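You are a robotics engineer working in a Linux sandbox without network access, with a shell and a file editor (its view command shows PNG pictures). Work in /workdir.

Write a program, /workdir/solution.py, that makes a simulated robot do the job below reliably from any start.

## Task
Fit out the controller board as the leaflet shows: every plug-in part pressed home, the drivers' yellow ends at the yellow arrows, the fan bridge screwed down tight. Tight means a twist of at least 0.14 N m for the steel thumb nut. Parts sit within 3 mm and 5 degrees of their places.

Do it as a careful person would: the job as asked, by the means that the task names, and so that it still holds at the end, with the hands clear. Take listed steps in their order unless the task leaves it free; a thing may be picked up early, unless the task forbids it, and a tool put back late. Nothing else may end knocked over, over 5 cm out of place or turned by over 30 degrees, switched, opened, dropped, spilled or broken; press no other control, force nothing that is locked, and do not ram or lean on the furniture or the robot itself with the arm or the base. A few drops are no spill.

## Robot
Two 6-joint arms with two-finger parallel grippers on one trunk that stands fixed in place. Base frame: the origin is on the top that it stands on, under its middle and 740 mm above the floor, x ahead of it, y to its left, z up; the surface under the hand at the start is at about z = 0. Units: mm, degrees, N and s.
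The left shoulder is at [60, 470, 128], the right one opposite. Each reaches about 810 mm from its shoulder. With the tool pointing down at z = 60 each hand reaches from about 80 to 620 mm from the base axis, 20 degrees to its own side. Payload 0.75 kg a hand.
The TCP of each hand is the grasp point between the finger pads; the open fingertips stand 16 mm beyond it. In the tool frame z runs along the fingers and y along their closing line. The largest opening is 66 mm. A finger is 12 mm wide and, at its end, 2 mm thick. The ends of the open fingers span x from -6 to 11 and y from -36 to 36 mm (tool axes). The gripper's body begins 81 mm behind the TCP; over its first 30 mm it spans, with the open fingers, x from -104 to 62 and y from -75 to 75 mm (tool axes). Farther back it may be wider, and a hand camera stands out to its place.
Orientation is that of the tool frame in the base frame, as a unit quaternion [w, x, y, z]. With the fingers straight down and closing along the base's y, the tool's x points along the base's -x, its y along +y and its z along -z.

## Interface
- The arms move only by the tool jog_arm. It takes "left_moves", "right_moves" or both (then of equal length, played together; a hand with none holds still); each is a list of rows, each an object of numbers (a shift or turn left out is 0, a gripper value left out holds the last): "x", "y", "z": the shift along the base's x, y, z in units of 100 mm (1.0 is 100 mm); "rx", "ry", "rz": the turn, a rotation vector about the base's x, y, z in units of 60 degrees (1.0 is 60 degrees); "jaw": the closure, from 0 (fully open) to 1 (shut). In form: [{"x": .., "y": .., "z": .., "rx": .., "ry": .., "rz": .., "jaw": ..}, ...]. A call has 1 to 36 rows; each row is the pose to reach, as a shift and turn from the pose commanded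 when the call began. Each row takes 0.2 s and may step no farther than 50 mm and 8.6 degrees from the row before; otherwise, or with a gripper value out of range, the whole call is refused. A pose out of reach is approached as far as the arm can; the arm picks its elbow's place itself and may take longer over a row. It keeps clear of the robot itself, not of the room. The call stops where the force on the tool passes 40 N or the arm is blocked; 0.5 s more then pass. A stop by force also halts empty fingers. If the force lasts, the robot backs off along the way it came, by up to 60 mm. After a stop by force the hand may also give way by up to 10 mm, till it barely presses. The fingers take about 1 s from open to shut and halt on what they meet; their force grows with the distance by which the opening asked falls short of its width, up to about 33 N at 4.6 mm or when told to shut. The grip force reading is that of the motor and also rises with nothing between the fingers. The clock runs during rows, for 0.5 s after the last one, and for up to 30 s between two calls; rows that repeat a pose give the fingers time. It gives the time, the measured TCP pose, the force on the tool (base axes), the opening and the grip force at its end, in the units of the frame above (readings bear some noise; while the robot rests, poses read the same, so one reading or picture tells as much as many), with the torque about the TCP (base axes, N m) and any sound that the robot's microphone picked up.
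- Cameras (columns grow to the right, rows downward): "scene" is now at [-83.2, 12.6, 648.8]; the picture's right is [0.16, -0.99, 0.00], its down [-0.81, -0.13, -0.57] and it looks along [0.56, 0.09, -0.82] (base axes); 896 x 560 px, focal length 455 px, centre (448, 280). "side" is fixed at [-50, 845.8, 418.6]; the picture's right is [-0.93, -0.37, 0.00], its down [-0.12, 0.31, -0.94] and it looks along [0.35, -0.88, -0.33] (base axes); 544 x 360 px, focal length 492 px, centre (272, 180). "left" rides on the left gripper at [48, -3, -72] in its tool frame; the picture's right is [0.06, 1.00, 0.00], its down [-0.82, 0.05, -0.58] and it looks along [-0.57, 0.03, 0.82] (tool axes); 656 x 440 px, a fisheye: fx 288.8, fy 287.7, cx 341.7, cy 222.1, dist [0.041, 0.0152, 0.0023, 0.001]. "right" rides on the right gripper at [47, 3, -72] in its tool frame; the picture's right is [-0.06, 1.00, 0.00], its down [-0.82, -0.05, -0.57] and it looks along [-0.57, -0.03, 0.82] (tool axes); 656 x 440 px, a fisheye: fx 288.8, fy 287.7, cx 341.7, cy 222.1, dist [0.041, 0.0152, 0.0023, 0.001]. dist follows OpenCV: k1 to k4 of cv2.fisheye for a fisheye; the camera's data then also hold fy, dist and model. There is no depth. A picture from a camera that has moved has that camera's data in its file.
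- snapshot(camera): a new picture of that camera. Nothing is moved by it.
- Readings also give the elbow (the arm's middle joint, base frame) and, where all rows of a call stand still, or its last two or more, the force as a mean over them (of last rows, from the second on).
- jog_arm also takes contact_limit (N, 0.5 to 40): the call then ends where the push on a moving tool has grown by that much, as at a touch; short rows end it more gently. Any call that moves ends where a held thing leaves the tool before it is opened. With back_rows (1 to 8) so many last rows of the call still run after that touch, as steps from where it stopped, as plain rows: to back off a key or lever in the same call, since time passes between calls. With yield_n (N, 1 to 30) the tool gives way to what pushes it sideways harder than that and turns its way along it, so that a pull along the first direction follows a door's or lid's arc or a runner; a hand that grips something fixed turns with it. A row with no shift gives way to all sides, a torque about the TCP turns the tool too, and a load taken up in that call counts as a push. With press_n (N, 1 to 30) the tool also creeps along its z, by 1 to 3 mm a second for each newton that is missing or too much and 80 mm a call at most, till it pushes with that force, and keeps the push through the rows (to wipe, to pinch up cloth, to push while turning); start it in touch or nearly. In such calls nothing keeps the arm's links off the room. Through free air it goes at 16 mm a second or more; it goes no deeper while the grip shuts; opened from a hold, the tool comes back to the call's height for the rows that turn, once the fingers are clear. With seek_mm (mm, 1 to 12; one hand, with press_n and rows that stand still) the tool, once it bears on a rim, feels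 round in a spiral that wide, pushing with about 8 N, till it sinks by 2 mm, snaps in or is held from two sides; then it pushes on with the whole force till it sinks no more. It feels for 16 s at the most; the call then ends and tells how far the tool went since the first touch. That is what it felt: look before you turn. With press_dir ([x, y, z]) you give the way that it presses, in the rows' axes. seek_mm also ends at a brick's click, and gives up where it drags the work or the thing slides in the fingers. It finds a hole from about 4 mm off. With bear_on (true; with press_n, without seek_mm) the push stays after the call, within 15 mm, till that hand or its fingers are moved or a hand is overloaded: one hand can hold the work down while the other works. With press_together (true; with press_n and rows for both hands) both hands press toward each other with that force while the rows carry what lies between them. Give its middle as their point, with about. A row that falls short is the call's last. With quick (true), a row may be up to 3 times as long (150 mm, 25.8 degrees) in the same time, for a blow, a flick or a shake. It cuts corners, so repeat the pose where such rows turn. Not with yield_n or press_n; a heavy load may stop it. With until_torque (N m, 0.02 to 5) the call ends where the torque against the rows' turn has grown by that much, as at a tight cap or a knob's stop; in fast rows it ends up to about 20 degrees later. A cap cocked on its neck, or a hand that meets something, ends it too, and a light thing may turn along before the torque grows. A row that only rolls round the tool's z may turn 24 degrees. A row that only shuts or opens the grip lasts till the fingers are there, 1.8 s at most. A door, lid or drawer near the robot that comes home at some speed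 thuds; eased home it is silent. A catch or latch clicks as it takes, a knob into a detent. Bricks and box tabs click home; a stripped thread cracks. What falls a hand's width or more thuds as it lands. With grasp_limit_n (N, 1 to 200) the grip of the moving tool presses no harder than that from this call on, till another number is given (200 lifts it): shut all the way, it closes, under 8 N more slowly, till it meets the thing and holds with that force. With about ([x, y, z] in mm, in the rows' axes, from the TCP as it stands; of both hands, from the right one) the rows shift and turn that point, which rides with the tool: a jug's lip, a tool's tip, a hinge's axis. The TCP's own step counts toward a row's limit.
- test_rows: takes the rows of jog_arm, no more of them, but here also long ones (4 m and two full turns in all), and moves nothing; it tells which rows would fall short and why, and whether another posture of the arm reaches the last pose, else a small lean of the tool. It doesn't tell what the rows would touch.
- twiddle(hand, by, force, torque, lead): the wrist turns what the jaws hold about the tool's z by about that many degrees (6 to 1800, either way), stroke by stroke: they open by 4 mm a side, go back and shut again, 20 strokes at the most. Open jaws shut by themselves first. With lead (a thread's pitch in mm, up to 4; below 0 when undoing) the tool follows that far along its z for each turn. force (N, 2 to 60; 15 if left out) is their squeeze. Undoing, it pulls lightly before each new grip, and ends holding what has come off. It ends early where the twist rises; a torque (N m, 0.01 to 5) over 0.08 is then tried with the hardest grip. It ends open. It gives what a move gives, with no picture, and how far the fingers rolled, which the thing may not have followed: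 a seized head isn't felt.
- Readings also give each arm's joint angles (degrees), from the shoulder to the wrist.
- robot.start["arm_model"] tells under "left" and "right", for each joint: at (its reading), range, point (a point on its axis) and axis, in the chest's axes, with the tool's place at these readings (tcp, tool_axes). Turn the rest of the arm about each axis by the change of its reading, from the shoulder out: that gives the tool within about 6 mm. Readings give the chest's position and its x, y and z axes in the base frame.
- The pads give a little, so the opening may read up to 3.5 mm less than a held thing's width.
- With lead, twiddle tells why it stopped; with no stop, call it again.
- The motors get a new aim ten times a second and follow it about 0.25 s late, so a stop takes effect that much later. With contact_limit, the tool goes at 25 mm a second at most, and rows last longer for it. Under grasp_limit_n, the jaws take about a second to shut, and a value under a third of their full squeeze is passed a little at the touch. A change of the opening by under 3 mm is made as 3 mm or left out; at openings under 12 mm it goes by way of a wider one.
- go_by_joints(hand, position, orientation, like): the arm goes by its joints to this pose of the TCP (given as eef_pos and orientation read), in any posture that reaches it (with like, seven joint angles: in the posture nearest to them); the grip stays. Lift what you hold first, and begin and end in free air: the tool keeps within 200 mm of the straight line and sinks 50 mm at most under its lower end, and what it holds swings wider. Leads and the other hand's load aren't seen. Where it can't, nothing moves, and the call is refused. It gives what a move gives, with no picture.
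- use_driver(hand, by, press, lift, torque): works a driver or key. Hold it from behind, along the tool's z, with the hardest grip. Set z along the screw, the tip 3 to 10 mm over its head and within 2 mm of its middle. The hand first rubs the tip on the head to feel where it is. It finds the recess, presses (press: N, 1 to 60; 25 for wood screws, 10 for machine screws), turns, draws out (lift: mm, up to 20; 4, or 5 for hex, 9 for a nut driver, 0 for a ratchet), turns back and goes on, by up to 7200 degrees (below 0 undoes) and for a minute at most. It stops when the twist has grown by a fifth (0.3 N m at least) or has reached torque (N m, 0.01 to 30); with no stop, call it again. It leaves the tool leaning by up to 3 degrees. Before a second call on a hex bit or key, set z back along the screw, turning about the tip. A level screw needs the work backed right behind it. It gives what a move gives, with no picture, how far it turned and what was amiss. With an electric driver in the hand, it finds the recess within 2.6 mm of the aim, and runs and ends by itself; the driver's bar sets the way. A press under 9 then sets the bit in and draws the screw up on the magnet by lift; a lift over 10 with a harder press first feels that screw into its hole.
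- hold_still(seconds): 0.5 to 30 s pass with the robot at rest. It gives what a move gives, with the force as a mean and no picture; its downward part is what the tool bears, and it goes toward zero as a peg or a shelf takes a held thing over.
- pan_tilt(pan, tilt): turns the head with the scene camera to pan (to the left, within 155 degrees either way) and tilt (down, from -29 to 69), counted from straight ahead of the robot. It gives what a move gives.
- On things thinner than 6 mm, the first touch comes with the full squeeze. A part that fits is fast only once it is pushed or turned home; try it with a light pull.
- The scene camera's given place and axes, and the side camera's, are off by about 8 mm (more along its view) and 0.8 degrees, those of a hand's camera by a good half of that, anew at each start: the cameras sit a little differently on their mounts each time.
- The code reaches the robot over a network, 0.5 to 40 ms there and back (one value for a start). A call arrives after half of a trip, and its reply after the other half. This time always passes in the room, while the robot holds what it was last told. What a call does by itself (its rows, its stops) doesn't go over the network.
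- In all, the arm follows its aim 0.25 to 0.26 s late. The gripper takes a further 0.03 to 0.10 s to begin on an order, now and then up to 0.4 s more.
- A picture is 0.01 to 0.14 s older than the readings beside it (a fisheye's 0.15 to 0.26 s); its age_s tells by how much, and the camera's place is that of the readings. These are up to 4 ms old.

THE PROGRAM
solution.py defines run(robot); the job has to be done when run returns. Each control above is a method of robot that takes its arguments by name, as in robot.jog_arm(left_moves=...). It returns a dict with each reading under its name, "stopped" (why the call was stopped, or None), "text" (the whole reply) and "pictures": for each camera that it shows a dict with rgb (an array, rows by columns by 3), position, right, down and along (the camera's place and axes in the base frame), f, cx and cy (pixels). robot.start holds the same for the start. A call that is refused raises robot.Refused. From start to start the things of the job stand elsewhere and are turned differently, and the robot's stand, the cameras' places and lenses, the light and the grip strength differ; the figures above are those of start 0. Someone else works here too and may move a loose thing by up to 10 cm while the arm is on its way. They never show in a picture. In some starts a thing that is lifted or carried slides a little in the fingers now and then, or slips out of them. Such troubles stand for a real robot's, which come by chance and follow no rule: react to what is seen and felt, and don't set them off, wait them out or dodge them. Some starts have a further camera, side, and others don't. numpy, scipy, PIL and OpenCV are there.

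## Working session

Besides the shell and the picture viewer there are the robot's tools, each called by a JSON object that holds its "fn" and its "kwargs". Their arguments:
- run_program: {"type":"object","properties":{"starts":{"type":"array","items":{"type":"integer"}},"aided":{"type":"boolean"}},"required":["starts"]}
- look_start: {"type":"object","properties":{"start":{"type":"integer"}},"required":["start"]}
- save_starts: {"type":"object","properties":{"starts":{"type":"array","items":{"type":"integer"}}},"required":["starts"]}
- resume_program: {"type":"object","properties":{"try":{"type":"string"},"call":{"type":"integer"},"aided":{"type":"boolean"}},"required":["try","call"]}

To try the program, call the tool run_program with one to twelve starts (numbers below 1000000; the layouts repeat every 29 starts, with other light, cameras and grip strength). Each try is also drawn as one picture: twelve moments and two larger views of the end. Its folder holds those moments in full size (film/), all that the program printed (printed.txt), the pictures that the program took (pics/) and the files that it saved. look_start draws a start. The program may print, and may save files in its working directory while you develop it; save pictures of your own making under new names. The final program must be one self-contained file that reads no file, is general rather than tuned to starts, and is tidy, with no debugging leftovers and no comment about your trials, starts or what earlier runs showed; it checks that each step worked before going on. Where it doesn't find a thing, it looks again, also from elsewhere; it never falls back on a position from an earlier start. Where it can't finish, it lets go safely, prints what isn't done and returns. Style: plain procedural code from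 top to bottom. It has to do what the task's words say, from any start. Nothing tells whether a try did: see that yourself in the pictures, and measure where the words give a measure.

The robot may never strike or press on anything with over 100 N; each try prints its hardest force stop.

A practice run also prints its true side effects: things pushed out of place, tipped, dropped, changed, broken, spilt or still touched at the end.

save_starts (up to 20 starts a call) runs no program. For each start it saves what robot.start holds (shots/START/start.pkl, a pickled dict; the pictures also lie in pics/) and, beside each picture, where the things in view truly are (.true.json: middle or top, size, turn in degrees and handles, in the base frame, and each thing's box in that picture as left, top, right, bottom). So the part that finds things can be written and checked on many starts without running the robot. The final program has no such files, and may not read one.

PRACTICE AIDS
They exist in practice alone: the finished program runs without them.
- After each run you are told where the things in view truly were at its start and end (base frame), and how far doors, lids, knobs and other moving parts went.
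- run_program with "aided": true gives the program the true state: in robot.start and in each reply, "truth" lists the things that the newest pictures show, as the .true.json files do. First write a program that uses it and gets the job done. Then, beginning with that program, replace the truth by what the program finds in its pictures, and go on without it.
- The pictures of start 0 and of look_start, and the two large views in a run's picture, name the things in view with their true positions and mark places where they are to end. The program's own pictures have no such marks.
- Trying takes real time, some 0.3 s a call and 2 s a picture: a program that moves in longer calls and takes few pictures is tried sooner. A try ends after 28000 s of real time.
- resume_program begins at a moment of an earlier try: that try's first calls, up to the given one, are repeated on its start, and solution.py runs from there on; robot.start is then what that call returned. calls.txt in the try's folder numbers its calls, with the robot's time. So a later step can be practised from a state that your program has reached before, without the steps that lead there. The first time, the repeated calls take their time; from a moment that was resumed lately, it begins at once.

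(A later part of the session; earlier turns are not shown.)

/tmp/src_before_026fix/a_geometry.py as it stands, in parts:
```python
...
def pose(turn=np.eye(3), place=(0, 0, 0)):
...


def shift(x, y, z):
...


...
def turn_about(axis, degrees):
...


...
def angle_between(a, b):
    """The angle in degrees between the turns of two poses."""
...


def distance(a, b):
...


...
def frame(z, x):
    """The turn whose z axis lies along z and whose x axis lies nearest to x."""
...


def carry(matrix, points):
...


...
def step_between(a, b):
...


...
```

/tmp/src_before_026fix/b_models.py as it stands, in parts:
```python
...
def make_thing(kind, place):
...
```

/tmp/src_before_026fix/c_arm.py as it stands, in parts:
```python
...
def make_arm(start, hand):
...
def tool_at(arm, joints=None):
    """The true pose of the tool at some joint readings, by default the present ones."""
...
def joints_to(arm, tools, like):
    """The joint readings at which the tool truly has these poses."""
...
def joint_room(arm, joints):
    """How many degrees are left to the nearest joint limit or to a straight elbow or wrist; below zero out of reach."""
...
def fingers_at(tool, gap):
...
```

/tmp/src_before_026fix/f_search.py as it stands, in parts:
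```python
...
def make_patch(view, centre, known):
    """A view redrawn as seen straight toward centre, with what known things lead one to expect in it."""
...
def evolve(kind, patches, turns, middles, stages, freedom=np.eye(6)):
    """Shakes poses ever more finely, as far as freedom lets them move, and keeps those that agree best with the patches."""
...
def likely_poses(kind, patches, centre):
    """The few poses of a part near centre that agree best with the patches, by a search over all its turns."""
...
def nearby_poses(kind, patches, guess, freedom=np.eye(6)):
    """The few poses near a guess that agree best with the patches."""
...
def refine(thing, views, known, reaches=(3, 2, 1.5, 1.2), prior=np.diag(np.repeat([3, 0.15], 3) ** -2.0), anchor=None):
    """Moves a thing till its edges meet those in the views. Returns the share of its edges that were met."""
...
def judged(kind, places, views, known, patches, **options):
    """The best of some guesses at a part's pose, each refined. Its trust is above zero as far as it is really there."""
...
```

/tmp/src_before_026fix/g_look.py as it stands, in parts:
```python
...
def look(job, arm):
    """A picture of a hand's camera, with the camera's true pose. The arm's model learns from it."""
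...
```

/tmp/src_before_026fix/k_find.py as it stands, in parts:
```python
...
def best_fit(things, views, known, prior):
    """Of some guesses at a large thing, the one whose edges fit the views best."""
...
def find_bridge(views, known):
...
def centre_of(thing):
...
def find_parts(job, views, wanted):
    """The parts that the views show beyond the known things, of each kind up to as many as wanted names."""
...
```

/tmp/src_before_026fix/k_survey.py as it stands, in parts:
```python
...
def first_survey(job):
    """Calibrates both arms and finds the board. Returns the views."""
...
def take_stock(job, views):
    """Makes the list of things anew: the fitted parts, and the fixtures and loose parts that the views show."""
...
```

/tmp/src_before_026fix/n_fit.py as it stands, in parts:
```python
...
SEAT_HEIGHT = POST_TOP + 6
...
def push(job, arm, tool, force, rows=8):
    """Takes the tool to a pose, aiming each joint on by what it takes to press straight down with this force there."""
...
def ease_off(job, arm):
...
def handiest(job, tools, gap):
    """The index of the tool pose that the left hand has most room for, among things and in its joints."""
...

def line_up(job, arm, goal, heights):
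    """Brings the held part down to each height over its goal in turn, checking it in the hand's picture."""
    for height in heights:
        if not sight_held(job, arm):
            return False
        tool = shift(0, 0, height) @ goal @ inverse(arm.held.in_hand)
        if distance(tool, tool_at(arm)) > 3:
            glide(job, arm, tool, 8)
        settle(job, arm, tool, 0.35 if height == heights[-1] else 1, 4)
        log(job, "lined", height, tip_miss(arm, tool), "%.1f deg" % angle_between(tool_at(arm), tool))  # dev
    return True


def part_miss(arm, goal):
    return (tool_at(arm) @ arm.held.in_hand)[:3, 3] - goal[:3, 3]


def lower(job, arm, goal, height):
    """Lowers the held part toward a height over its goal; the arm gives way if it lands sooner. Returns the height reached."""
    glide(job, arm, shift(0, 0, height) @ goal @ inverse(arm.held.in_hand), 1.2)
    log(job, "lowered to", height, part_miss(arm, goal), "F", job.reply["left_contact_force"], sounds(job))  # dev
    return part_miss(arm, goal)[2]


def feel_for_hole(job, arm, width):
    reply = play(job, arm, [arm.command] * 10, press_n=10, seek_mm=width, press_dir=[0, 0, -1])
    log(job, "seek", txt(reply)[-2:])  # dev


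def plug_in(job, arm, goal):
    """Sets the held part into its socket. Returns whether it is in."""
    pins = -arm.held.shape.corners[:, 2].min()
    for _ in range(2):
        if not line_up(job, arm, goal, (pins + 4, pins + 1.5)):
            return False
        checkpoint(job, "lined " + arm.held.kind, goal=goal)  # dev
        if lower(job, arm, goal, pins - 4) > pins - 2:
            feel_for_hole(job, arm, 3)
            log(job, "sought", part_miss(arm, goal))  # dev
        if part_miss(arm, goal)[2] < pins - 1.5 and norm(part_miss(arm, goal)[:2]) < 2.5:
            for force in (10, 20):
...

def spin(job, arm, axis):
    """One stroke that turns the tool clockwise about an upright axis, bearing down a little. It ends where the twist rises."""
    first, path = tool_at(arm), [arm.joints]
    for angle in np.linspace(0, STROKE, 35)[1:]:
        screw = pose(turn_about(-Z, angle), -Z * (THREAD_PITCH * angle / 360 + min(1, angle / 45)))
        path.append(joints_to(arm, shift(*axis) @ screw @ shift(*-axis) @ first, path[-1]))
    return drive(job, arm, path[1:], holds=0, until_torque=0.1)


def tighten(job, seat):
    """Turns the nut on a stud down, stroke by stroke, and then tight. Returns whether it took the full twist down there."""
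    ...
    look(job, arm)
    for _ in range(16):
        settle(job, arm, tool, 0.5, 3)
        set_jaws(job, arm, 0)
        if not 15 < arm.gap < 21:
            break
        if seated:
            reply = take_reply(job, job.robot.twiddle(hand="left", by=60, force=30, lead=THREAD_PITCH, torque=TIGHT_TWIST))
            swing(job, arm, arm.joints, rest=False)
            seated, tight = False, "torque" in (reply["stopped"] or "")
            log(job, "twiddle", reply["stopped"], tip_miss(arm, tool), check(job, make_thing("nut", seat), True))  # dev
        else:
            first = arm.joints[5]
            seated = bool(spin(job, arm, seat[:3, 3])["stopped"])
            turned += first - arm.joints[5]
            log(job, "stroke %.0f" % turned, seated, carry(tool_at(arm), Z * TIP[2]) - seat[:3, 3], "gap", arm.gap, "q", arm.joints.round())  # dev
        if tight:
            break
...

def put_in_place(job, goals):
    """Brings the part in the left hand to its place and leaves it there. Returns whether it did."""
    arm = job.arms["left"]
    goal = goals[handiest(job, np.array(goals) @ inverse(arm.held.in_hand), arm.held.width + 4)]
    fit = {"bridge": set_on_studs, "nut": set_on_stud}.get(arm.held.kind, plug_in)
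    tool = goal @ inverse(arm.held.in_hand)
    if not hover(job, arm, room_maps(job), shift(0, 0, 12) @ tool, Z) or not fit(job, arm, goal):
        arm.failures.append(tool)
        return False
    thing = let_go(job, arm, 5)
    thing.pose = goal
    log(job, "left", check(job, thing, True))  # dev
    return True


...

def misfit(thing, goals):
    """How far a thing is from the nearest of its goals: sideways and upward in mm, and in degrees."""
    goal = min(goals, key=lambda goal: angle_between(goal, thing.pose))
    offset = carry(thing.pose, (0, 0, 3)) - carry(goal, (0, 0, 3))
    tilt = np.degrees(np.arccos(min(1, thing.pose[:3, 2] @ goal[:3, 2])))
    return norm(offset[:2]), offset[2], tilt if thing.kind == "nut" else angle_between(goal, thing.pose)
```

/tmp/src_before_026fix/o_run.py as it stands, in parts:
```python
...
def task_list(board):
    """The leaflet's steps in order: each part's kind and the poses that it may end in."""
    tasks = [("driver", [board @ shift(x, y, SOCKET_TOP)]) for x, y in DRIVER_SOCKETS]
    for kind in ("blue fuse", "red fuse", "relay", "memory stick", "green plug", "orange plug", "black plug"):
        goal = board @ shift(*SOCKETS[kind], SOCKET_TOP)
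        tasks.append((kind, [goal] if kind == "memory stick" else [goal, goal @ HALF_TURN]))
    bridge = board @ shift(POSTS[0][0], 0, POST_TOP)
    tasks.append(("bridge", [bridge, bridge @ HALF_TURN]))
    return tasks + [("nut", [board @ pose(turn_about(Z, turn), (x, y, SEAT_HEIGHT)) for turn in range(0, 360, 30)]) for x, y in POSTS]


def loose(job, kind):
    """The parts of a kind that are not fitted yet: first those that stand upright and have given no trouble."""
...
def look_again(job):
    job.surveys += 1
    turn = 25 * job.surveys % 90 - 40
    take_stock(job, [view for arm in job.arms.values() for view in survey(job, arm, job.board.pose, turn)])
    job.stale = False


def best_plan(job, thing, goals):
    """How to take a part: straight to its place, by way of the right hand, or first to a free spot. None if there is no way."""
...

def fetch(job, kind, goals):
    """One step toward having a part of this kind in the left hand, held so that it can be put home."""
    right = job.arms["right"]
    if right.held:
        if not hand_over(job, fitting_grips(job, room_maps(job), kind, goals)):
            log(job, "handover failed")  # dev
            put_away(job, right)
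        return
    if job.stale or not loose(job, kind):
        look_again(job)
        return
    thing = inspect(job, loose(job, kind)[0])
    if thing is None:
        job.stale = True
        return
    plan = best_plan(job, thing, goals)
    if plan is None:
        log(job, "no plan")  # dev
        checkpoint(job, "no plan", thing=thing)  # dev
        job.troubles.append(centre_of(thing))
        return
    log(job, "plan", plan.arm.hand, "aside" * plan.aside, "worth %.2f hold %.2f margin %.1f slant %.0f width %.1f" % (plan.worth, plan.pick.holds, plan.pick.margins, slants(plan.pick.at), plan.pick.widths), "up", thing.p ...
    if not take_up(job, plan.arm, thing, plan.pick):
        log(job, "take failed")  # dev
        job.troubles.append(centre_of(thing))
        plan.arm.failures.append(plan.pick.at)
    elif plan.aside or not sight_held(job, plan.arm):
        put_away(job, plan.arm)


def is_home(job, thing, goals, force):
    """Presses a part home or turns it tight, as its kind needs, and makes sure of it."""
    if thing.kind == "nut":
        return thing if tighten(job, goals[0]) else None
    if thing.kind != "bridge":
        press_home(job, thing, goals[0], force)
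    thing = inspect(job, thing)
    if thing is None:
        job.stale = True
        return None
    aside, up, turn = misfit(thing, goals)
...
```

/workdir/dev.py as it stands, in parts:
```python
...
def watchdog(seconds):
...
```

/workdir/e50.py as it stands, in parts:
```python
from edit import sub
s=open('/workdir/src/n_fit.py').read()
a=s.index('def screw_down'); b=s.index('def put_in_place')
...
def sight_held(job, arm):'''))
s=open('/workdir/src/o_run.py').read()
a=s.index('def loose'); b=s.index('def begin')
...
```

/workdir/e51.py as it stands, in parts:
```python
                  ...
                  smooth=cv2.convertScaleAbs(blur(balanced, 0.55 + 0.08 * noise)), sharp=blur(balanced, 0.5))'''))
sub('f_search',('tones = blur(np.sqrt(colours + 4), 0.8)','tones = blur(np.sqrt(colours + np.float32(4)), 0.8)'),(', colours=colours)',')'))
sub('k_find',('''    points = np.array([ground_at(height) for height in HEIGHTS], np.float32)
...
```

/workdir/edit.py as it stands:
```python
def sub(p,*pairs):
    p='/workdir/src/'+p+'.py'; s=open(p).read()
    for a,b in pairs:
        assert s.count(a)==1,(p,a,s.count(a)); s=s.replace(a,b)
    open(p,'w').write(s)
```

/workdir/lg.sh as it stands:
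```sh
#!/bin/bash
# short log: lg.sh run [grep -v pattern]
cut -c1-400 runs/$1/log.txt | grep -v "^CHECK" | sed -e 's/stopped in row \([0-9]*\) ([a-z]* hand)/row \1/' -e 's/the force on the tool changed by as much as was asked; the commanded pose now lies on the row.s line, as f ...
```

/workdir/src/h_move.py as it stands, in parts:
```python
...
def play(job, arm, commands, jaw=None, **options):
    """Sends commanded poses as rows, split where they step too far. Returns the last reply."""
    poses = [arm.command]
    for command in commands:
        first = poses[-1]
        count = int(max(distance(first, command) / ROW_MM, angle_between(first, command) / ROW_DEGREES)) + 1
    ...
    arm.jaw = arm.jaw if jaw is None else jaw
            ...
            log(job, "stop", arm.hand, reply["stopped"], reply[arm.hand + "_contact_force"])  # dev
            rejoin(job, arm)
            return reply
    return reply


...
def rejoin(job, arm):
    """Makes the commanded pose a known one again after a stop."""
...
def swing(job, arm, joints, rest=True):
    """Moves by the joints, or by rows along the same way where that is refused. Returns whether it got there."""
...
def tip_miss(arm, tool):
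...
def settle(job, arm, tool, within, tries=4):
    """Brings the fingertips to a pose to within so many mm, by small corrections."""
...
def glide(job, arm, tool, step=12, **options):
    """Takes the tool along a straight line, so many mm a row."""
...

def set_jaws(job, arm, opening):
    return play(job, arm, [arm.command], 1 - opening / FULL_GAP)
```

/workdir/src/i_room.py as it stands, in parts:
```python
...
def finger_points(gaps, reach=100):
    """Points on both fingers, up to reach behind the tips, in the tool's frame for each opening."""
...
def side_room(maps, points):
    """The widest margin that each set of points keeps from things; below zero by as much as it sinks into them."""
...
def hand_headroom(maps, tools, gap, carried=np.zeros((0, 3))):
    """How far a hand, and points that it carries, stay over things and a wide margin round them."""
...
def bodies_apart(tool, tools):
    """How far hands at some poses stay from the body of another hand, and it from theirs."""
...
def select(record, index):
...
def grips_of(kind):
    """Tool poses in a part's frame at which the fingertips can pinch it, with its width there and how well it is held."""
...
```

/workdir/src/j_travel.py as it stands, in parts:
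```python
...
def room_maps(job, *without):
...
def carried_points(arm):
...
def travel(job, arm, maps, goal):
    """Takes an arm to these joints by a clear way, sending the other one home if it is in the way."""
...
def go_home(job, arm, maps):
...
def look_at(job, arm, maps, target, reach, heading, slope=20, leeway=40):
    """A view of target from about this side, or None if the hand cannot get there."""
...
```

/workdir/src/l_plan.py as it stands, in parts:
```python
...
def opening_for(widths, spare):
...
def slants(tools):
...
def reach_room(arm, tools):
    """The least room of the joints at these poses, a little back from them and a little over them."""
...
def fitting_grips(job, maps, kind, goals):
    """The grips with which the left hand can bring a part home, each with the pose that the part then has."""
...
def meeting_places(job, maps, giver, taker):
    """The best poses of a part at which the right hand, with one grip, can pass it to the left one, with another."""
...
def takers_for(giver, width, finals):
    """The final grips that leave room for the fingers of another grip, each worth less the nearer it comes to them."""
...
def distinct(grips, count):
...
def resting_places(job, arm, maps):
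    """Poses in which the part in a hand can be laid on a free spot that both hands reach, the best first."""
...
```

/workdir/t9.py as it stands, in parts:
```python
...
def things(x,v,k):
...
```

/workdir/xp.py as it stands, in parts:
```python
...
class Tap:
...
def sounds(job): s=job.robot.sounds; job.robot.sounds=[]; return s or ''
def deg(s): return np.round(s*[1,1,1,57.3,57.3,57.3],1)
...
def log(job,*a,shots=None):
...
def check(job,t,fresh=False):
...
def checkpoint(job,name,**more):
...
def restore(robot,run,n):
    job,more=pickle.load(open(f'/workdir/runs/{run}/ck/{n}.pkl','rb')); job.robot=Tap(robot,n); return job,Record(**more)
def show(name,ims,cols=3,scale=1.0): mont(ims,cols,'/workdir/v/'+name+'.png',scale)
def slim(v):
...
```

```bash
cd /workdir; cat > src/m_act.py <<'E'


# ---------------------------------------------------------------- looking closely

def known_but(job, thing=None):
    return [job.board] + [other for other in job.things if other is not thing]


def forget(job, thing):
    job.things = [other for other in job.things if other is not thing]


def close_views(job, point, turns=(-100, 0, 100), reach=135, slope=22):
    """Views of a point from several sides, by the nearer hand."""
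    arm, maps, views = job.arms["left" if point[1] > 45 else "right"], room_maps(job), []
    outward = np.degrees(np.arctan2(point[1] - arm.shoulder[1], point[0] - arm.shoulder[0]))
    for turn in turns:
        for further in (0, 40, 95):
            view = look_at(job, arm, maps, point, reach + further, outward + turn, slope)
            if view:
                views.append(view)
                break
    return views


def same_way_round(thing, like):
    """The stick looks alike both ways round, so it keeps the way that it is known to have."""
    if thing.kind == "memory stick":
        thing.pose = min((thing.pose, thing.pose @ HALF_TURN), key=lambda place: angle_between(place, like))
    return thing


def inspect(job, thing, least_trust=0.05):
    """Measures a thing's pose in close views. Returns it, or None if it is not there."""
    centre, known = centre_of(thing), known_but(job, thing)
    views = close_views(job, centre, reach=190 if thing.kind == "bridge" else 135)
    forget(job, thing)
    if len(views) > 1:
        if thing.kind == "bridge":
            found = best_fit([make_thing("bridge", thing.pose), find_bridge(views, known)], views, known, FREE)
            found.trust = found.met - 0.3
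        else:
            patches = [make_patch(view, centre, known) for view in views]
            found = judged(thing.kind, [thing.pose, *likely_poses(thing.kind, patches, centre)], views, known, patches)
        log(job, "inspect", thing.kind, "trust %.2f met %.2f" % (found.trust, found.met), check(job, found), shots=(views, found, known))  # dev
        if found.trust > least_trust:
            job.things.append(same_way_round(found, thing.pose))
            return found
    job.lost_at = centre
    return None


def search_near(job, kind, point):
    """Looks for a part round the point where it was last known to be."""
    views = close_views(job, np.r_[point[:2], 10], (-135, -45, 45, 135), 200, 18)
    found = find_parts(job, views, [kind]) if len(views) > 1 else []
    log(job, "search near", point.round(), [(thing.kind, "%.2f" % thing.trust, check(job, thing)) for thing in found])  # dev
    job.things += found


def in_tool_axes(tool, diagonal):
    axes = np.kron(np.eye(2), tool[:3, :3])
    return axes @ np.diag(diagonal) @ axes.T


def still_holds(arm):
    return arm.gap > 1.5


def gap_fits(arm, width):
    return still_holds(arm) and width - 3.5 < arm.gap < width + 1


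def measure_held(job, arm, own, others):
    """Measures how a part lies between the fingers, from the hand's own view and those of the other hand."""
    held, known, views = arm.held, known_but(job), [own, *others]
    for view in others:
        view.fingers = view.fingers + own.fingers
    guess = own.tool @ held.in_hand
    middle = carry(guess, held.shape.middle)
    patches = [make_patch(view, middle, known) for view in views]
    guesses = [guess, *nearby_poses(held.kind, patches, guess, in_tool_axes(own.tool, [1, 0, 1, 0, 1, 0]))]
    prior = in_tool_axes(own.tool, np.array([3, 0.5, 3, 0.03, 0.4, 0.03]) ** -2)
    found = judged(held.kind, guesses, views, known, patches, prior=prior, anchor=guess)
    if found.met < 0.4 or not gap_fits(arm, held.width):
        turned = judged(held.kind, likely_poses(held.kind, patches, middle), views, known, patches)
        if turned.met > found.met + 0.1:
            found, held.width = same_way_round(turned, guess), arm.gap + 1
    log(job, "held", arm.hand, "met %.2f trust %.2f gap %.1f" % (found.met, found.trust, arm.gap), "moved", deg(step_between(held.in_hand, inverse(own.tool) @ found.pose)), check(job, found, True), shots=(views, found, known))  # dev
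    if found.met < 0.25:
        return False
    refine(found, [own], known, (1.5, 1.2), np.diag(np.repeat([0.25, 0.003], 3) ** -2.0))
    held.in_hand = inverse(own.tool) @ found.pose
    return True


def side_views(job, maps, target):
    """The right hand's views of a part in the left one, from both sides of the line along which the fingers close."""
    right, tool, views = job.arms["right"], tool_at(job.arms["left"]), []
    for angle in (-28, 28):
        sight = tool[:3, :3] @ turn_about(Z, angle) @ turn_about(X, 10) @ -Y
        tools = np.array([pose(frame(sight, X) @ turn_about(Z, roll) @ turn_about(X, -15), target - 145 * sight)
                          for roll in range(-60, 75, 15)]) @ right.grip
        joints = joints_to(right, tools, UPRIGHT_WRIST)
        rooms = np.min([joint_room(right, joints), hand_headroom(maps, tools, right.gap), bodies_apart(tool, tools) - 10], 0)
        if any(rooms[index] > 3 and travel(job, right, maps, joints[index]) for index in np.argsort(-rooms)[:3]):
            views.append(look(job, right))
    return views


def show_held(job):
    """Holds the part in the left hand out to the right hand's camera and measures it. Returns whether that worked."""
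    left, right, maps = job.arms["left"], job.arms["right"], room_maps(job)
    turn = turn_about(Z, 75) @ turn_about(Y, 42) @ frame(-Z, Y)
    if not travel(job, left, maps, joints_to(left, pose(turn, (250, 15, 130) - turn @ TIP), UPRIGHT_WRIST)) or not still_holds(left):
        return False
    others = side_views(job, maps, carry(tool_at(left) @ left.held.in_hand, left.held.shape.middle))
    go_home(job, right, maps)
    return bool(others) and measure_held(job, left, look(job, left), others)


def sight_bridge(job, arm):
    """Measures how the bridge lies between the fingers. Returns whether it is there."""
    view = look(job, arm)
    bridge = make_thing("bridge", view.tool @ arm.held.in_hand)
    prior = in_tool_axes(view.tool, np.array([2, 0.3, 1.5, 0.02, 0.25, 0.02]) ** -2)
    met = refine(bridge, [view], known_but(job), (10, 7, 5, 3, 2, 1.5, 1.2), prior)
    log(job, "held bridge met %.2f gap %.1f" % (met, arm.gap), "moved", deg(step_between(arm.held.in_hand, inverse(view.tool) @ bridge.pose)), shots=([view], bridge, known_but(job)))  # dev
    arm.held.in_hand = inverse(view.tool) @ bridge.pose
    return met > 0.2 and still_holds(arm)


# ---------------------------------------------------------------- taking up, laying down and passing on

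def hover(job, arm, maps, tool, way):
    """Travels to a pose that lies off tool along way, as near as is clear of things."""
    for back in (STANDOFF * 0.6, STANDOFF, STANDOFF * 1.5, STANDOFF * 2):
        start = shift(*(back * way)) @ tool
        joints = joints_to(arm, start, UPRIGHT_WRIST)
        if joint_room(arm, joints) > 0 and hand_headroom(maps, start, arm.gap, carried_points(arm)) > 6 and travel(job, arm, maps, joints):
            return True
    log(job, "no way to hover", arm.hand)  # dev
    return False


def withdraw(job, arm, way):
    """Moves the tool straight along way till it is clear of things."""
    tool, maps = tool_at(arm), room_maps(job)
    ends = [shift(*(back * way)) @ tool for back in (30, 45, 60, 80)]
    ends = [end for end in ends if joint_room(arm, joints_to(arm, end, arm.joints)) > -12]
    clear = [end for end in ends if hand_headroom(maps, end, arm.gap, carried_points(arm)) > 5]
    if ends:
        glide(job, arm, (clear + ends[-1:])[0], 8, holds=0)


def reach_for(job, arm, thing, grip, known, spread):
    """Closes in on a thing from a little way off, following it in the hand's pictures, and grips it. Returns whether it holds."""
    prior, anchor = np.diag(np.repeat(spread, 3) ** -2.0), thing.pose
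    for back in (11, 0):
        view = look(job, arm)
        thing.met = refine(thing, [view], known, prior=prior, anchor=anchor)
        log(job, "reach", arm.hand, back, "met %.2f" % thing.met, deg(step_between(anchor, thing.pose)), "fix", deg(arm.fix.step), shots=([view], thing, known))  # dev
        if thing.met < 0.2:
            return False
        tool = thing.pose @ grip.tools @ shift(0, 0, -back)
        if back:
            glide(job, arm, tool, 8, jaw=1 - grip.openings / FULL_GAP)
        else:
            glide(job, arm, tool, 2.5, touching=True)
        settle(job, arm, tool, 0.6, 2)
    log(job, "at grip", tool[:3, :3].T @ tip_miss(arm, tool), "gap", arm.gap, "F", job.reply[arm.hand + "_contact_force"])  # dev
    if norm(tip_miss(arm, tool)) > 3:
        return False
    set_jaws(job, arm, 0)
    log(job, "shut", arm.gap, "of", grip.widths)  # dev
    if not gap_fits(arm, grip.widths):
        set_jaws(job, arm, grip.openings)
        return False
    in_hand = inverse(grip.tools)
    in_hand[[0, 2], 3] = (inverse(tool_at(arm)) @ thing.pose)[[0, 2], 3]
    arm.held = Record(kind=thing.kind, shape=thing.shape, width=grip.widths, in_hand=in_hand)
    return True


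def take_up(job, arm, thing, grip):
    """Lifts a thing with this grip. Returns whether the hand has it."""
    tool = thing.pose @ grip.tools
    set_jaws(job, arm, FULL_GAP)
    if not hover(job, arm, room_maps(job), tool, -tool[:3, 2]):
        return False
    if reach_for(job, arm, thing, grip, known_but(job, thing), (0.6, 0.015)):
        forget(job, thing)
        withdraw(job, arm, Z)
        if still_holds(arm):
            return True
        job.things.append(thing)
    leave(job, arm)
    return False


def leave(job, arm):
    """Draws the empty hand back and opens it."""
    arm.held = None
    withdraw(job, arm, -tool_at(arm)[:3, 2])
    set_jaws(job, arm, FULL_GAP)


def let_go(job, arm, spare=8):
    """Opens the hand. What it held is noted where it is left."""
    thing = make_thing(arm.held.kind, tool_at(arm) @ arm.held.in_hand)
    set_jaws(job, arm, opening_for(max(arm.held.width, arm.gap), spare))
    job.things.append(thing)
    leave(job, arm)
    return thing


def lay_down(job, arm):
    """Lays what a hand holds on a free spot of the mat."""
    maps = room_maps(job)
    for place in resting_places(job, arm, maps):
        tool = place @ inverse(arm.held.in_hand)
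        if still_holds(arm) and hover(job, arm, maps, tool, Z):
            look(job, arm)
            glide(job, arm, shift(0, 0, 6) @ tool, 8)
            glide(job, arm, tool, 2, touching=True)
            log(job, "lay down", place[:3, 3], "up", place[2, :3], "slant %.0f" % slants(tool), tip_miss(arm, tool))  # dev
            job.free_spots.append(centre_of(let_go(job, arm)))
            return
    log(job, "nowhere to lay down")  # dev


def put_away(job, arm):
    """Lays down what a hand holds. If that has slipped out, it has to be looked for below the hand."""
    if still_holds(arm):
        lay_down(job, arm)
    if arm.held and not still_holds(arm):
        job.lost_at = carry(tool_at(arm), TIP)
        log(job, "SLIPPED OUT", job.lost_at)  # dev
        leave(job, arm)


def meet(job, maps, finals):
    """Brings the hands to where the left one can take the part from the right one. Returns its grip, or None."""
    left, right = job.arms["left"], job.arms["right"]
    giver = inverse(right.held.in_hand)
    takers = takers_for(giver, right.held.width, distinct(finals, 300))
    for index in range(min(len(takers.worths), 8)):
        grip = select(takers, index)
        for place in meeting_places(job, maps, giver, grip.tools):
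            if still_holds(right) and travel(job, right, maps, joints_to(right, place @ giver, UPRIGHT_WRIST)):
                stations = [joints_to(left, place @ grip.tools @ shift(0, 0, -back), UPRIGHT_WRIST) for back in (STANDOFF, 80, 120)]
                log(job, "meeting", place[:3, 3], "slants", slants(tool_at(right)).round(), slants(place @ grip.tools).round(), "worth %.2f hold %.2f" % (grip.worths, grip.holds))  # dev
                if any(joint_room(left, joints) > 0 and travel(job, left, maps, joints) for joints in stations):
                    return select(takers, [index])
                log(job, "taker has no way")  # dev


def hand_over(job, finals):
    """Passes the part in the right hand to the left one. Returns whether the left one has it."""
    left, right, maps = job.arms["left"], job.arms["right"], room_maps(job)
    set_jaws(job, left, 40)
    for _ in range(3):
        grips = meet(job, maps, finals)
        if grips is None or not still_holds(right) or not measure_held(job, right, look(job, right), [look(job, left)]):
            break
        part = make_thing(right.held.kind, tool_at(right) @ right.held.in_hand)
        if len(takers_for(inverse(right.held.in_hand), right.held.width, grips).worths) \
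                and norm(np.cross(tip_miss(left, part.pose @ grips.tools[0]), (part.pose @ grips.tools[0])[:3, 2])) < 12:
            grip = select(grips, 0)
            grip.openings = opening_for(grip.widths, 6)
            if not reach_for(job, left, part, grip, known_but(job) + fingers_at(tool_at(right), right.gap), (0.8, 0.012)):
                leave(job, left)
                break
            set_jaws(job, right, opening_for(right.held.width, 8))
            right.held = None
            glide(job, right, tool_at(right) @ shift(0, 0, -STANDOFF), 8, holds=0)
            go_home(job, right, maps)
            set_jaws(job, right, FULL_GAP)
            return True
        go_home(job, left, maps)
    go_home(job, left, maps)
    set_jaws(job, left, FULL_GAP)
    return False
E
cat > /tmp/e2.py <<'E'
import sys; sys.path.insert(0,'/workdir')
from edit import sub
sub('f_search',('return evolve(kind, patches, turns, middles, [(50, 8, 2.5, 0.15, 2), *STAGES[3:]], freedom)[:3]','return evolve(kind, patches, turns, middles, [(100, 6, 3, 0.35, 3), *STAGES[2:]], freedom)[:4]'),
 ('np.tile(guess[:3, :3], (50, 1, 1)), np.tile(carry(guess, SHAPES[kind].middle), (50, 1))','np.tile(guess[:3, :3], (100, 1, 1)), np.tile(carry(guess, SHAPES[kind].middle), (100, 1))'))
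sub('h_move',('''def set_jaws(job, arm, opening):
    return play(job, arm, [arm.command], 1 - opening / FULL_GAP)''','''def set_jaws(job, arm, opening):
    if arm.jaw != 1 - opening / FULL_GAP:
        play(job, arm, [arm.command], 1 - opening / FULL_GAP)'''))
s=open('/workdir/src/n_fit.py').read()
a=s.index('def line_up'); b=s.index('def spin')
s=s[:a]+'''def line_up(job, arm, goal, heights):
    """Brings the held part down to each height over its goal in turn, by the hand's pictures. Returns whether it is still held."""
    for height in heights:
        if arm.held.kind == "bridge":
            sight_bridge(job, arm)
        else:
            view = look(job, arm)
            probe(job, arm, view)  # dev
        if not still_holds(arm):
            return False
        tool = shift(0, 0, height) @ goal @ inverse(arm.held.in_hand)
        if distance(tool, tool_at(arm)) > 2:
            glide(job, arm, tool, 8 if distance(tool, tool_at(arm)) > 8 else 1.5)
        settle(job, arm, tool, 0.35 if height == heights[-1] else 0.8, 4)
        log(job, "lined", height, tip_miss(arm, tool), "%.1f deg" % angle_between(tool_at(arm), tool), "fix", deg(arm.fix.step))  # dev
    return True


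def part_miss(arm, goal):
    return (tool_at(arm) @ arm.held.in_hand)[:3, 3] - goal[:3, 3]


def lower(job, arm, goal, height):
    """Lowers the held part toward a height over its goal; the arm gives way if it lands sooner. Returns the height reached."""
    glide(job, arm, shift(0, 0, height) @ goal @ inverse(arm.held.in_hand), 1.2, touching=True)
    log(job, "lowered to %.1f" % height, part_miss(arm, goal), "F", job.reply["left_contact_force"], sounds(job))  # dev
    return part_miss(arm, goal)[2]


def enter(job, arm, goal, rim, width):
    """Lowers the held part past the height at which it could land on a rim, feeling round if it does. Returns whether it is past."""
    if lower(job, arm, goal, rim - 4) > rim - 2:
        play(job, arm, [arm.command] * 10, press_n=10, seek_mm=width, press_dir=[0, 0, -1])
        log(job, "sought", part_miss(arm, goal))  # dev
        view = look(job, arm)
        probe(job, arm, view)  # dev
        log(job, "looked", part_miss(arm, goal))  # dev
    miss = part_miss(arm, goal)
    return still_holds(arm) and miss[2] < rim - 1.5 and norm(miss[:2]) < 3


def plug_in(job, arm, goal, attempt):
    """Pushes the held part into its socket. Returns whether it is in."""
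    pins = -arm.held.shape.corners[:, 2].min()
    if not line_up(job, arm, goal, (pins + 4, pins + 1.2)):
        return False
    checkpoint(job, "lined " + arm.held.kind, goal=goal)  # dev
    if not enter(job, arm, goal, pins, 3):
        return False
    entered = part_miss(arm, goal)
    for force in (8, 17, 26):
        push(job, arm, shift(*(0.5 * part_miss(arm, goal) * [1, 1, 0])) @ goal @ inverse(arm.held.in_hand), force)
        log(job, "push", force, part_miss(arm, goal), "F", job.reply["left_contact_force"], "gap", arm.gap, sounds(job))  # dev
        if force > 10 and part_miss(arm, goal)[2] < 0.8:
            break
    ease_off(job, arm)
    view = look(job, arm)
    probe(job, arm, view)  # dev
    log(job, "pushed", part_miss(arm, goal))  # dev
    return part_miss(arm, goal)[2] < 1.8 or (attempt > 0 and entered[2] < pins - 2.5)


def set_on_studs(job, arm, goal, attempt):
    """Lowers the held bridge over its studs. Returns whether it lies on the posts."""
    studs = STUD_TOP - POST_TOP
    if not line_up(job, arm, goal, (studs + 5, studs + 2, studs + 1.5)):
        return False
    checkpoint(job, "lined bridge", goal=goal)  # dev
    return enter(job, arm, goal, studs, 2) and sight_bridge(job, arm) \\
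        and lower(job, arm, goal, studs - 8) < studs - 6 and lower(job, arm, goal, -1) < 2


def set_on_stud(job, arm, goal, attempt):
    """Slides the held nut over its stud down to the thread. Returns whether it is there."""
    stud = STUD_TOP - SEAT_HEIGHT
    if not line_up(job, arm, goal, (stud + 4, stud + 1.2)):
        return False
    checkpoint(job, "lined nut", goal=goal)  # dev
    return enter(job, arm, goal, stud, 3) and lower(job, arm, goal, 3.5) < stud - 4.5


def lift_out(job, arm, goal):
    """Draws the held part straight up from its place. Returns whether it came."""
    height = {"bridge": STUD_TOP - POST_TOP, "nut": STUD_TOP - SEAT_HEIGHT}.get(arm.held.kind, 8) + 4
    glide(job, arm, shift(0, 0, height - part_miss(arm, goal)[2]) @ tool_at(arm), 2, touching=True)
    log(job, "lifted out", part_miss(arm, goal), "F", job.reply["left_contact_force"], "gap", arm.gap)  # dev
    return part_miss(arm, goal)[2] > height - 6


'''+s[b:]
a=s.index('def put_in_place'); b=s.index('def misfit')
s=s[:a]+'''def goal_for_held(job, goals):
    """The goal that the left hand can best bring its part to as it holds it, or None if it needs another grip."""
    arm = job.arms["left"]
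    tools = np.array(goals) @ inverse(arm.held.in_hand)
    index = handiest(job, tools, arm.held.width + 4)
    room = side_room(room_maps(job), carry(tools[index], finger_points(arm.held.width)))
    log(job, "goal slant %.0f room %.1f" % (slants(tools[index]), room))  # dev
    if slants(tools[index]) < (12 if arm.held.kind == "nut" else 42) and room > -2 and reach_room(arm, tools[index]) > 0:
        return goals[index]


def put_in_place(job, goals):
    """Brings the part in the left hand to its place and leaves it there. Returns whether it did."""
    arm = job.arms["left"]
    fit = {"bridge": set_on_studs, "nut": set_on_stud}.get(arm.held.kind, plug_in)
    for attempt in range(3):
        if not (sight_bridge(job, arm) if arm.held.kind == "bridge" else show_held(job)):
            break
        goal = goal_for_held(job, goals)
        if goal is None or not hover(job, arm, room_maps(job), shift(0, 0, 12) @ goal @ inverse(arm.held.in_hand), Z):
            break
        if fit(job, arm, goal, attempt) or (still_holds(arm) and not lift_out(job, arm, goal)):
            thing = let_go(job, arm, 5)
            thing.pose = goal
            log(job, "left", check(job, thing, True))  # dev
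            return True
        arm.failures.append(goal @ inverse(arm.held.in_hand))
        if not still_holds(arm):
            break
        withdraw(job, arm, Z)
    return False


def press_home(job, thing, goal, force):
    """Presses on the top of a part that stands in its socket, with the fingertips shut. Returns how high over home it felt it."""
    arm, top = job.arms["left"], GRIP_BLOCKS[thing.kind][0][2][1]
    high_side = np.clip(90 * thing.pose[2, :2], -0.3 * np.ptp(thing.shape.corners[:, :2], axis=0), 0.3 * np.ptp(thing.shape.corners[:, :2], axis=0))
    spot = carry(thing.pose, (*high_side, top))
    turns = [turn_about(Z, angle) @ frame(-Z, tool_at(arm)[:3, 0]) for angle in (0, 45, -45, 90, -90, 135, -135, 180)]
    tools = np.array([pose(turn, spot - turn @ TIP) for turn in turns])
    tool = tools[handiest(job, shift(0, 0, 4) @ tools, 0)]
    set_jaws(job, arm, 0)
    height = np.inf
    if hover(job, arm, room_maps(job), tool, Z):
        look(job, arm)
        glide(job, arm, shift(0, 0, 4) @ tool, 8)
        settle(job, arm, shift(0, 0, 4) @ tool, 0.6, 2)
        tool, drift = shift(0, 0, goal[2, 3] + top - spot[2]) @ tool, np.zeros(3)
        for newtons in (4, 0.6 * force, force):
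            push(job, arm, shift(*-drift) @ tool, newtons)
            drift += 0.6 * tip_miss(arm, tool) * [1, 1, 0]
            log(job, "press", newtons, tip_miss(arm, tool), "F", job.reply["left_contact_force"], sounds(job))  # dev
            if tip_miss(arm, tool)[2] < -2.5:
                break
        ease_off(job, arm)
        height = tip_miss(arm, tool)[2]
        look(job, arm)  # dev
        log(job, "eased %.1f" % height, tip_miss(arm, tool), "F", job.reply["left_contact_force"])  # dev
    leave(job, arm)
    return height


'''+s[b:]
s=s.replace('            swing(job, arm, arm.joints, rest=False)\n','            rejoin(job, arm)\n')
open('/workdir/src/n_fit.py','w').write(s)
s=open('/workdir/src/o_run.py').read()
a=s.index('def fetch')
s=s[:a].replace('    job.stale = False\n','')+'''def fetch(job, kind, goals):
    """One step toward having a part of this kind in the left hand, held so that it can be put home."""
    right = job.arms["right"]
    if right.held:
        if not hand_over(job, fitting_grips(job, room_maps(job), kind, goals)):
            log(job, "handover failed")  # dev
            put_away(job, right)
        return
    if job.lost_at is not None:
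        point, job.lost_at = job.lost_at, None
        search_near(job, kind, point)
    if not loose(job, kind):
        look_again(job)
        return
    thing = inspect(job, loose(job, kind)[0])
    if thing is None:
        return
    plan = best_plan(job, thing, goals)
    if plan is None:
        log(job, "no plan")  # dev
        checkpoint(job, "no plan", thing=thing)  # dev
        job.troubles.append(centre_of(thing))
        return
    log(job, "plan", plan.arm.hand, "aside" * plan.aside, "worth %.2f hold %.2f margin %.1f slant %.0f width %.1f" % (plan.worth, plan.pick.holds, plan.pick.margins, slants(plan.pick.at), plan.pick.widths), "up", thing.pose[2, :3])  # dev
    if not take_up(job, plan.arm, thing, plan.pick):
        log(job, "take failed")  # dev
        job.troubles.append(centre_of(thing))
        plan.arm.failures.append(plan.pick.at)
    elif plan.aside:
        put_away(job, plan.arm)


def is_home(job, thing, goals, force):
    """Presses a part home or turns it tight, as its kind needs, and makes sure of it. Returns it if all is well."""
    if thing.kind == "nut":
        return thing if tighten(job, goals[0]) else None
    felt = 0 if thing.kind == "bridge" else press_home(job, thing, goals[0], force)
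    found = inspect(job, thing, 0.01 if abs(felt) < 2 else 0.05)
    if found is None:
        return None
    aside, up, turn = misfit(found, goals)
    log(job, "SEAT", thing.kind, "felt %.1f aside %.1f up %.1f turn %.1f" % (felt, aside, up, turn), check(job, found, True))  # dev
    return found if aside < 2 and up < 1 and turn < 3 + (force > 30) else None


def do_task(job, kind, goals):
    """Works on one step of the leaflet till it is done. Returns whether it is."""
    left, presses = job.arms["left"], 0
    for _ in range(16):
        placed = [thing for thing in loose(job, kind) if np.all(np.less(misfit(thing, goals), (3, 8, 10)))]
        if left.held:
            presses = 0
            if not put_in_place(job, goals):
                log(job, "put failed")  # dev
                put_away(job, left)
        elif placed and presses < 3:
            thing = is_home(job, placed[0], goals, 28 + 3 * presses)
            presses += 1
            if thing:
                job.fitted.append(thing)
                return True
        else:
            fetch(job, kind, goals)
    return False


def begin(robot):
    return Record(robot=robot, arms={hand: make_arm(robot.start, hand) for hand in ("left", "right")}, reply=robot.start, grid=None,
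                  board=None, surroundings=[], things=[], fitted=[], tasks=[], troubles=[], free_spots=[], surveys=0, lost_at=None)


def stand_down(job):
    """Lays down what the hands still hold and takes them clear of the work."""
    for arm in job.arms.values():
        if arm.held:
            put_away(job, arm)
    for arm in job.arms.values():
        if not go_home(job, arm, room_maps(job)):
            withdraw(job, arm, Z)
            go_home(job, arm, room_maps(job))


def run(robot):
    job = begin(robot)
    try:
        views = first_survey(job)
        job.tasks = task_list(job.board.pose)
        take_stock(job, views)
        del views
        for kind, goals in job.tasks:
            if not do_task(job, kind, goals):
                break
    except robot.Refused as refusal:
        print("A call was refused:", refusal)
    stand_down(job)
    undone = [kind for kind, _ in job.tasks[len(job.fitted):]] if job.tasks else ["all"]
    print("Not done: " + ", ".join(undone) if undone else "The board is fitted out.")
'''
open('/workdir/src/o_run.py','w').write(s)
E
python3 /tmp/e2.py
cat >> xp.py <<'E'
def probe(job,arm,view):
    "how the own camera sees the held part at the believed pose"
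    t=make_thing(arm.held.kind,view.tool@arm.held.in_hand); p0=t.pose
    m0=refine(Record(**vars(t)),[view],known_but(job),(1.2,),np.eye(6)*1e6)
    m1=refine(t,[view],known_but(job),(4,3,2,1.5,1.2),in_tool_axes(view.tool,np.array([1,0.3,1,0.01,0.08,0.01])**-2))
    log(job,'probe %.2f -> %.2f'%(m0,m1),deg(step_between(arm.held.in_hand,inverse(view.tool)@t.pose)),shots=([view],make_thing(t.kind,p0),known_but(job)))
dev.probe=probe
def start_job(robot):
    job=begin(Tap(robot)); views=first_survey(job); job.tasks=task_list(job.board.pose); take_stock(job,views); return job,views
E
cat > solution.py <<'E'
import sys; sys.path.insert(0,'/workdir')
from xp import *
def run(robot):
    watchdog(3000)
    job,views=start_job(robot)
    checkpoint(job,'stock')
    pickle.dump(dict(views=[slim(v) for v in views],truth=job.robot.truth),open('survey.pkl','wb'))
    print(len([t for t in job.things if t.kind in PART_SOLIDS]))
E
timeout 100 python3 -c "
from xp import *
for k in GRIP_BLOCKS: print(k,len(grips_of(k).tools))"
```

```text
driver 3559
red fuse 4740
blue fuse 4740
relay 4032
memory stick 3908
nut 8112
bridge 1422
green plug 5676
orange plug 5572
black plug 5332
```

```bash
cd /workdir; cat > full.py <<'E'
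import sys; sys.path.insert(0,'/workdir')
from xp import *
import traceback,resource
ORDER=None
LIMIT=3300
def run(robot):
    watchdog(5400)
    job,views=start_job(robot); done=[]
    pickle.dump(dict(views=[slim(v) for v in views],truth=job.robot.truth),open('survey.pkl','wb')); del views
    for i in ORDER or range(14):
        kind,goals=job.tasks[i]
        checkpoint(job,'task %d'%i); log(job,'=== task',i,kind)
        try: ok=do_task(job,kind,goals)
        except Exception: open('log.txt','a').write('EXC '+traceback.format_exc()); ok=False
        log(job,'done',i,kind,ok,'rss',resource.getrusage(resource.RUSAGE_SELF).ru_maxrss//1024); done.append(int(ok))
        if job.reply['t']>LIMIT or (not ok and any(a.held for a in job.arms.values())): break
    stand_down(job)
    print(''.join(map(str,done)))
E
sed -e 's/^ORDER=None/ORDER={"13":[0,4,6],"14":[1,10,5]}[START]/' -e 's/^LIMIT=3300/LIMIT=600/' full.py > solution.py
```

```text
(no output)
```

{"fn": "run_program", "kwargs": {"starts": [13,14], "aided": true}}

```text
start 13: the program ran to its end; ended at 583 s after 479 calls; force stops 0; side effects: ctl fuse blue is still touched; picture: runs/027_start13/film.png
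truly, at the start (base frame, mm): fan bridge middle [444.0, 195.0, 23.0], turned -92.0 degrees; stepper driver middle [240.0, 380.0, 14.0], turned -142.0 degrees; stepper driver middle [237.0, 307.0, 14.0], turned 156.0 degrees; stepper driver middle [351.0, 374.0, 18.0], turned -89.0 degrees; stepper driver middle [395.0, 320.0, 11.0], turned 0.0 degrees; red fuse middle [456.0, 38.0, 3.0], turned 13.0 degrees; blue fuse middle [143.0, 169.0, 3.0], turned -164.0 degrees; grey relay middle [451.0, -20.0, 8.0], turned -143.0 degrees; memory stick middle [268.0, -34.0, 28.0], turned -90.0 degrees; green terminal plug middle [181.0, 81.0, 6.0], turned 102.0 degrees; orange terminal plug middle [239.0, -64.0, 10.0], turned -51.0 degrees; black terminal plug middle [357.0, 35.0, 11.0], turned 9.0 degrees; steel thumb nut middle [451.0, 327.0, 7.0], turned 104.0 degrees; steel thumb nut middle [95.0, 125.0, 7.0], turned -145.0 degrees; black thumb nut middle [280.0, 630.0, 94.0], turned -90.0 degrees; red scrap tray middle [295.0, 472.0, 12.0], turned -90.0 degrees
truly, at the end (base frame, mm): fan bridge middle [444.0, 195.0, 23.0], turned -92.0 degrees; stepper driver middle [239.0, 380.0, 14.0], turned -142.0 degrees; stepper driver middle [236.0, 306.0, 14.0], turned 156.0 degrees; stepper driver middle [158.0, 24.0, 12.0], turned -90.0 degrees; stepper driver middle [394.0, 320.0, 10.0], turned 0.0 degrees; red fuse middle [456.0, 38.0, 3.0], turned 13.0 degrees; blue fuse middle [356.0, 386.0, 235.0], turned -176.0 degrees; grey relay middle [451.0, -20.0, 8.0], turned -143.0 degrees; memory stick middle [268.0, -34.0, 28.0], turned -90.0 degrees; green terminal plug middle [181.0, 81.0, 6.0], turned 102.0 degrees; orange terminal plug middle [239.0, -64.0, 10.0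], turned -51.0 degrees; black terminal plug middle [357.0, 35.0, 11.0], turned 9.0 degrees; steel thumb nut middle [451.0, 327.0, 7.0], turned 104.0 degrees; steel thumb nut middle [95.0, 125.0, 7.0], turned -145.0 degrees; driver holder middle [300.0, 347.0, 6.0], turned -89.0 degrees; red scrap tray middle [295.0, 472.0, 12.0], turned -90.0 degrees
00

start 14: the program ran to its end; ended at 667 s after 516 calls; force stops 0; side effects: ctl plug black is still touched; picture: runs/027_start14/film.png
truly, at the start (base frame, mm): fan bridge middle [395.0, 97.0, 21.0], turned 79.0 degrees; stepper driver middle [242.0, 349.0, 8.0], turned -70.0 degrees; stepper driver middle [215.0, 353.0, 12.0], turned 33.0 degrees; stepper driver middle [363.0, 327.0, 14.0], turned -72.0 degrees; stepper driver middle [379.0, 287.0, 11.0], turned -108.0 degrees; red fuse middle [365.0, -76.0, 3.0], turned -8.0 degrees; blue fuse middle [348.0, -46.0, 9.0], turned -156.0 degrees; grey relay middle [157.0, 88.0, 8.0], turned -162.0 degrees; memory stick middle [268.0, -34.0, 28.0], turned -90.0 degrees; green terminal plug middle [288.0, 57.0, 6.0], turned -178.0 degrees; orange terminal plug middle [183.0, -95.0, 6.0], turned -14.0 degrees; black terminal plug middle [251.0, -99.0, 5.0], turned 18.0 degrees; steel thumb nut middle [135.0, 184.0, 7.0], turned 12.0 degrees; steel thumb nut middle [280.0, 352.0, 13.0], turned 96.0 degrees; plug holder middle [290.0, -8.0, 8.0], turned -90.0 degrees; yellow towel middle [247.0, -194.0, 19.0], its own corners [[304.0, -247.0, 1.0], [344.0, -173.0, 1.0], [125.0, -161.0, 1.0], [178.0, -324.0, 1.0]], 27% lying open
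truly, at the end (base frame, mm): fan bridge middle [395.0, 97.0, 21.0], turned 79.0 degrees; stepper driver middle [242.0, 349.0, 8.0], turned -70.0 degrees; stepper driver middle [215.0, 353.0, 12.0], turned 33.0 degrees; stepper driver middle [363.0, 327.0, 14.0], turned -72.0 degrees; stepper driver middle [168.0, 17.0, 12.0], turned -106.0 degrees; red fuse middle [365.0, -76.0, 3.0], turned -8.0 degrees; blue fuse middle [348.0, -46.0, 9.0], turned -156.0 degrees; grey relay middle [73.0, 108.0, 8.0], turned -163.0 degrees; memory stick middle [268.0, -34.0, 28.0], turned -90.0 degrees; green terminal plug middle [288.0, 57.0, 6.0], turned -178.0 degrees; orange terminal plug middle [183.0, -95.0, 6.0], turned -14.0 degrees; black terminal plug middle [355.0, 382.0, 230.0], turned -177.0 degrees; steel thumb nut middle [135.0, 184.0, 7.0], turned 12.0 degrees; steel thumb nut middle [280.0, 352.0, 13.0], turned 96.0 degrees; driver holder middle [337.0, 347.0, 6.0], turned -91.0 degrees; red scrap tray middle [295.0, 472.0, 12.0], turned -90.0 degrees
00
```

```bash
cd /workdir; ./lg.sh 027_start13 "reach\|stock" 150 | head -24; ./lg.sh 027_start14 "reach\|stock" 150 | grep -A22 "task 10"
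```

```text
54/62/31 === task 0 driver 
89/71/32 inspect driver trust 0.47 met 0.61 ok #1
89/71/34 plan left worth 2.50 hold 1.00 margin 3.0 slant 0 width 12.7 up [0.01 0. 1. ] 
103/80/35 at grip [ 1.52 -0.77 0.71] gap 21.4 F [0.6, -0.5, -0.5] 
104/81/35 shut 11.6 of 12.7 
110/86/35 put failed 
116/91/35 lay down [160.05 28. 6.1 ] up [0. 0. 1.] slant 0 [-0.31 0.89 -0.05] 
133/105/38 inspect driver trust 0.42 met 0.68 ok #4
133/105/39 plan left worth 2.50 hold 1.00 margin 3.0 slant 0 width 12.7 up [0. 0. 1.] 
150/117/40 at grip [-0.19 -0.13 -0.17] gap 21.7 F [0.1, -1.4, 0.8] 
151/118/40 shut 11.6 of 12.7 
157/123/40 put failed 
163/128/41 lay down [160.05 28. 6.1 ] up [0. 0. 1.] slant 0 [1.3 0.62 0.97] 
179/142/43 inspect driver trust 0.38 met 0.62 ok #7
179/142/44 plan left worth 2.50 hold 1.00 margin 3.0 slant 0 width 12.7 up [-0. -0. 1.] 
197/154/45 at grip [-0.94 -0.05 1.1 ] gap 21.4 F [1.7, -5.6, -0.4] 
198/155/45 shut 11.6 of 12.7 
203/160/45 put failed 
210/165/45 lay down [160.05 28. 6.1 ] up [0. 0. 1.] slant 0 [0.88 0.27 0.52] 
226/179/47 inspect driver trust 0.42 met 0.63 ok #10
226/179/48 plan left worth 2.50 hold 1.00 margin 3.0 slant 0 width 12.7 up [-0.01 0. 1. ] 
242/190/49 at grip [ 0.44 -0.35 1.1 ] gap 21.4 F [0.8, -3.9, -0.1] 
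243/191/49 shut 11.6 of 12.7 
248/196/50 put failed 
470/363/66 === task 10 black plug 
482/374/67 inspect black plug trust 0.36 met 0.65 ok #28
482/374/79 plan right worth 1.61 hold 0.74 margin 3.0 slant 15 width 11.8 up [-0.01 -1. 0.01] 
505/382/80 at grip [0.27 0.21 0.37] gap 20.5 F [0.1, -0.3, 0.7] 
506/383/80 shut 10.8 of 11.8 
514/388/81 meeting [210. -10. 150.] slants 45.0 60.0 worth 0.93 hold 0.71 
517/393/82 held right met 0.57 trust 0.25 gap 10.8 moved [-0.7 -0.3 2.1 1.9 -1.5 0.2] true [206.0, -18.0, 149.0] yaw -150.0 tilt 62, off [ 0.1 -0.4 -0
527/401/82 at grip [-1.06 0.36 1.03] gap 17.8 F [-0.6, 0.0, -0.9] 
533/402/82 shut 14.6 of 11.8 
540/407/82 handover failed 
550/413/82 lay down [174.9 -20. 5. ] up [ 0. -1. 0.] slant 17 [0.78 1.18 3.43] 
561/425/83 inspect black plug trust 0.45 met 0.70 ok #34
561/425/93 plan right worth 1.61 hold 0.74 margin 3.0 slant 15 width 11.8 up [ 0.02 -1. 0.01] 
585/435/93 at grip [ 0.13 -0.17 0.66] gap 20.8 F [0.5, 2.8, 3.8] 
586/436/93 shut 10.8 of 11.8 
REFUSED go_by_joints it found no way there; nothing moved
603/444/95 meeting [210. -10. 150.] slants 45.0 60.0 worth 0.92 hold 0.71 
606/449/95 held right met 0.65 trust 0.31 gap 10.8 moved [-0. -0.2 1.4 1.1 1.4 0.2] true [206.0, -16.0, 148.0] yaw -148.0 tilt 61, off [-0. -0.4 -0.3]
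616/457/96 at grip [ 0.23 0.45 -0.18] gap 18.1 F [-0.7, -0.6, -0.3] 
617/458/96 shut 10.8 of 11.8 
629/468/96 put failed 
629/468/96 nowhere to lay down 
632/472/96 put failed 
```

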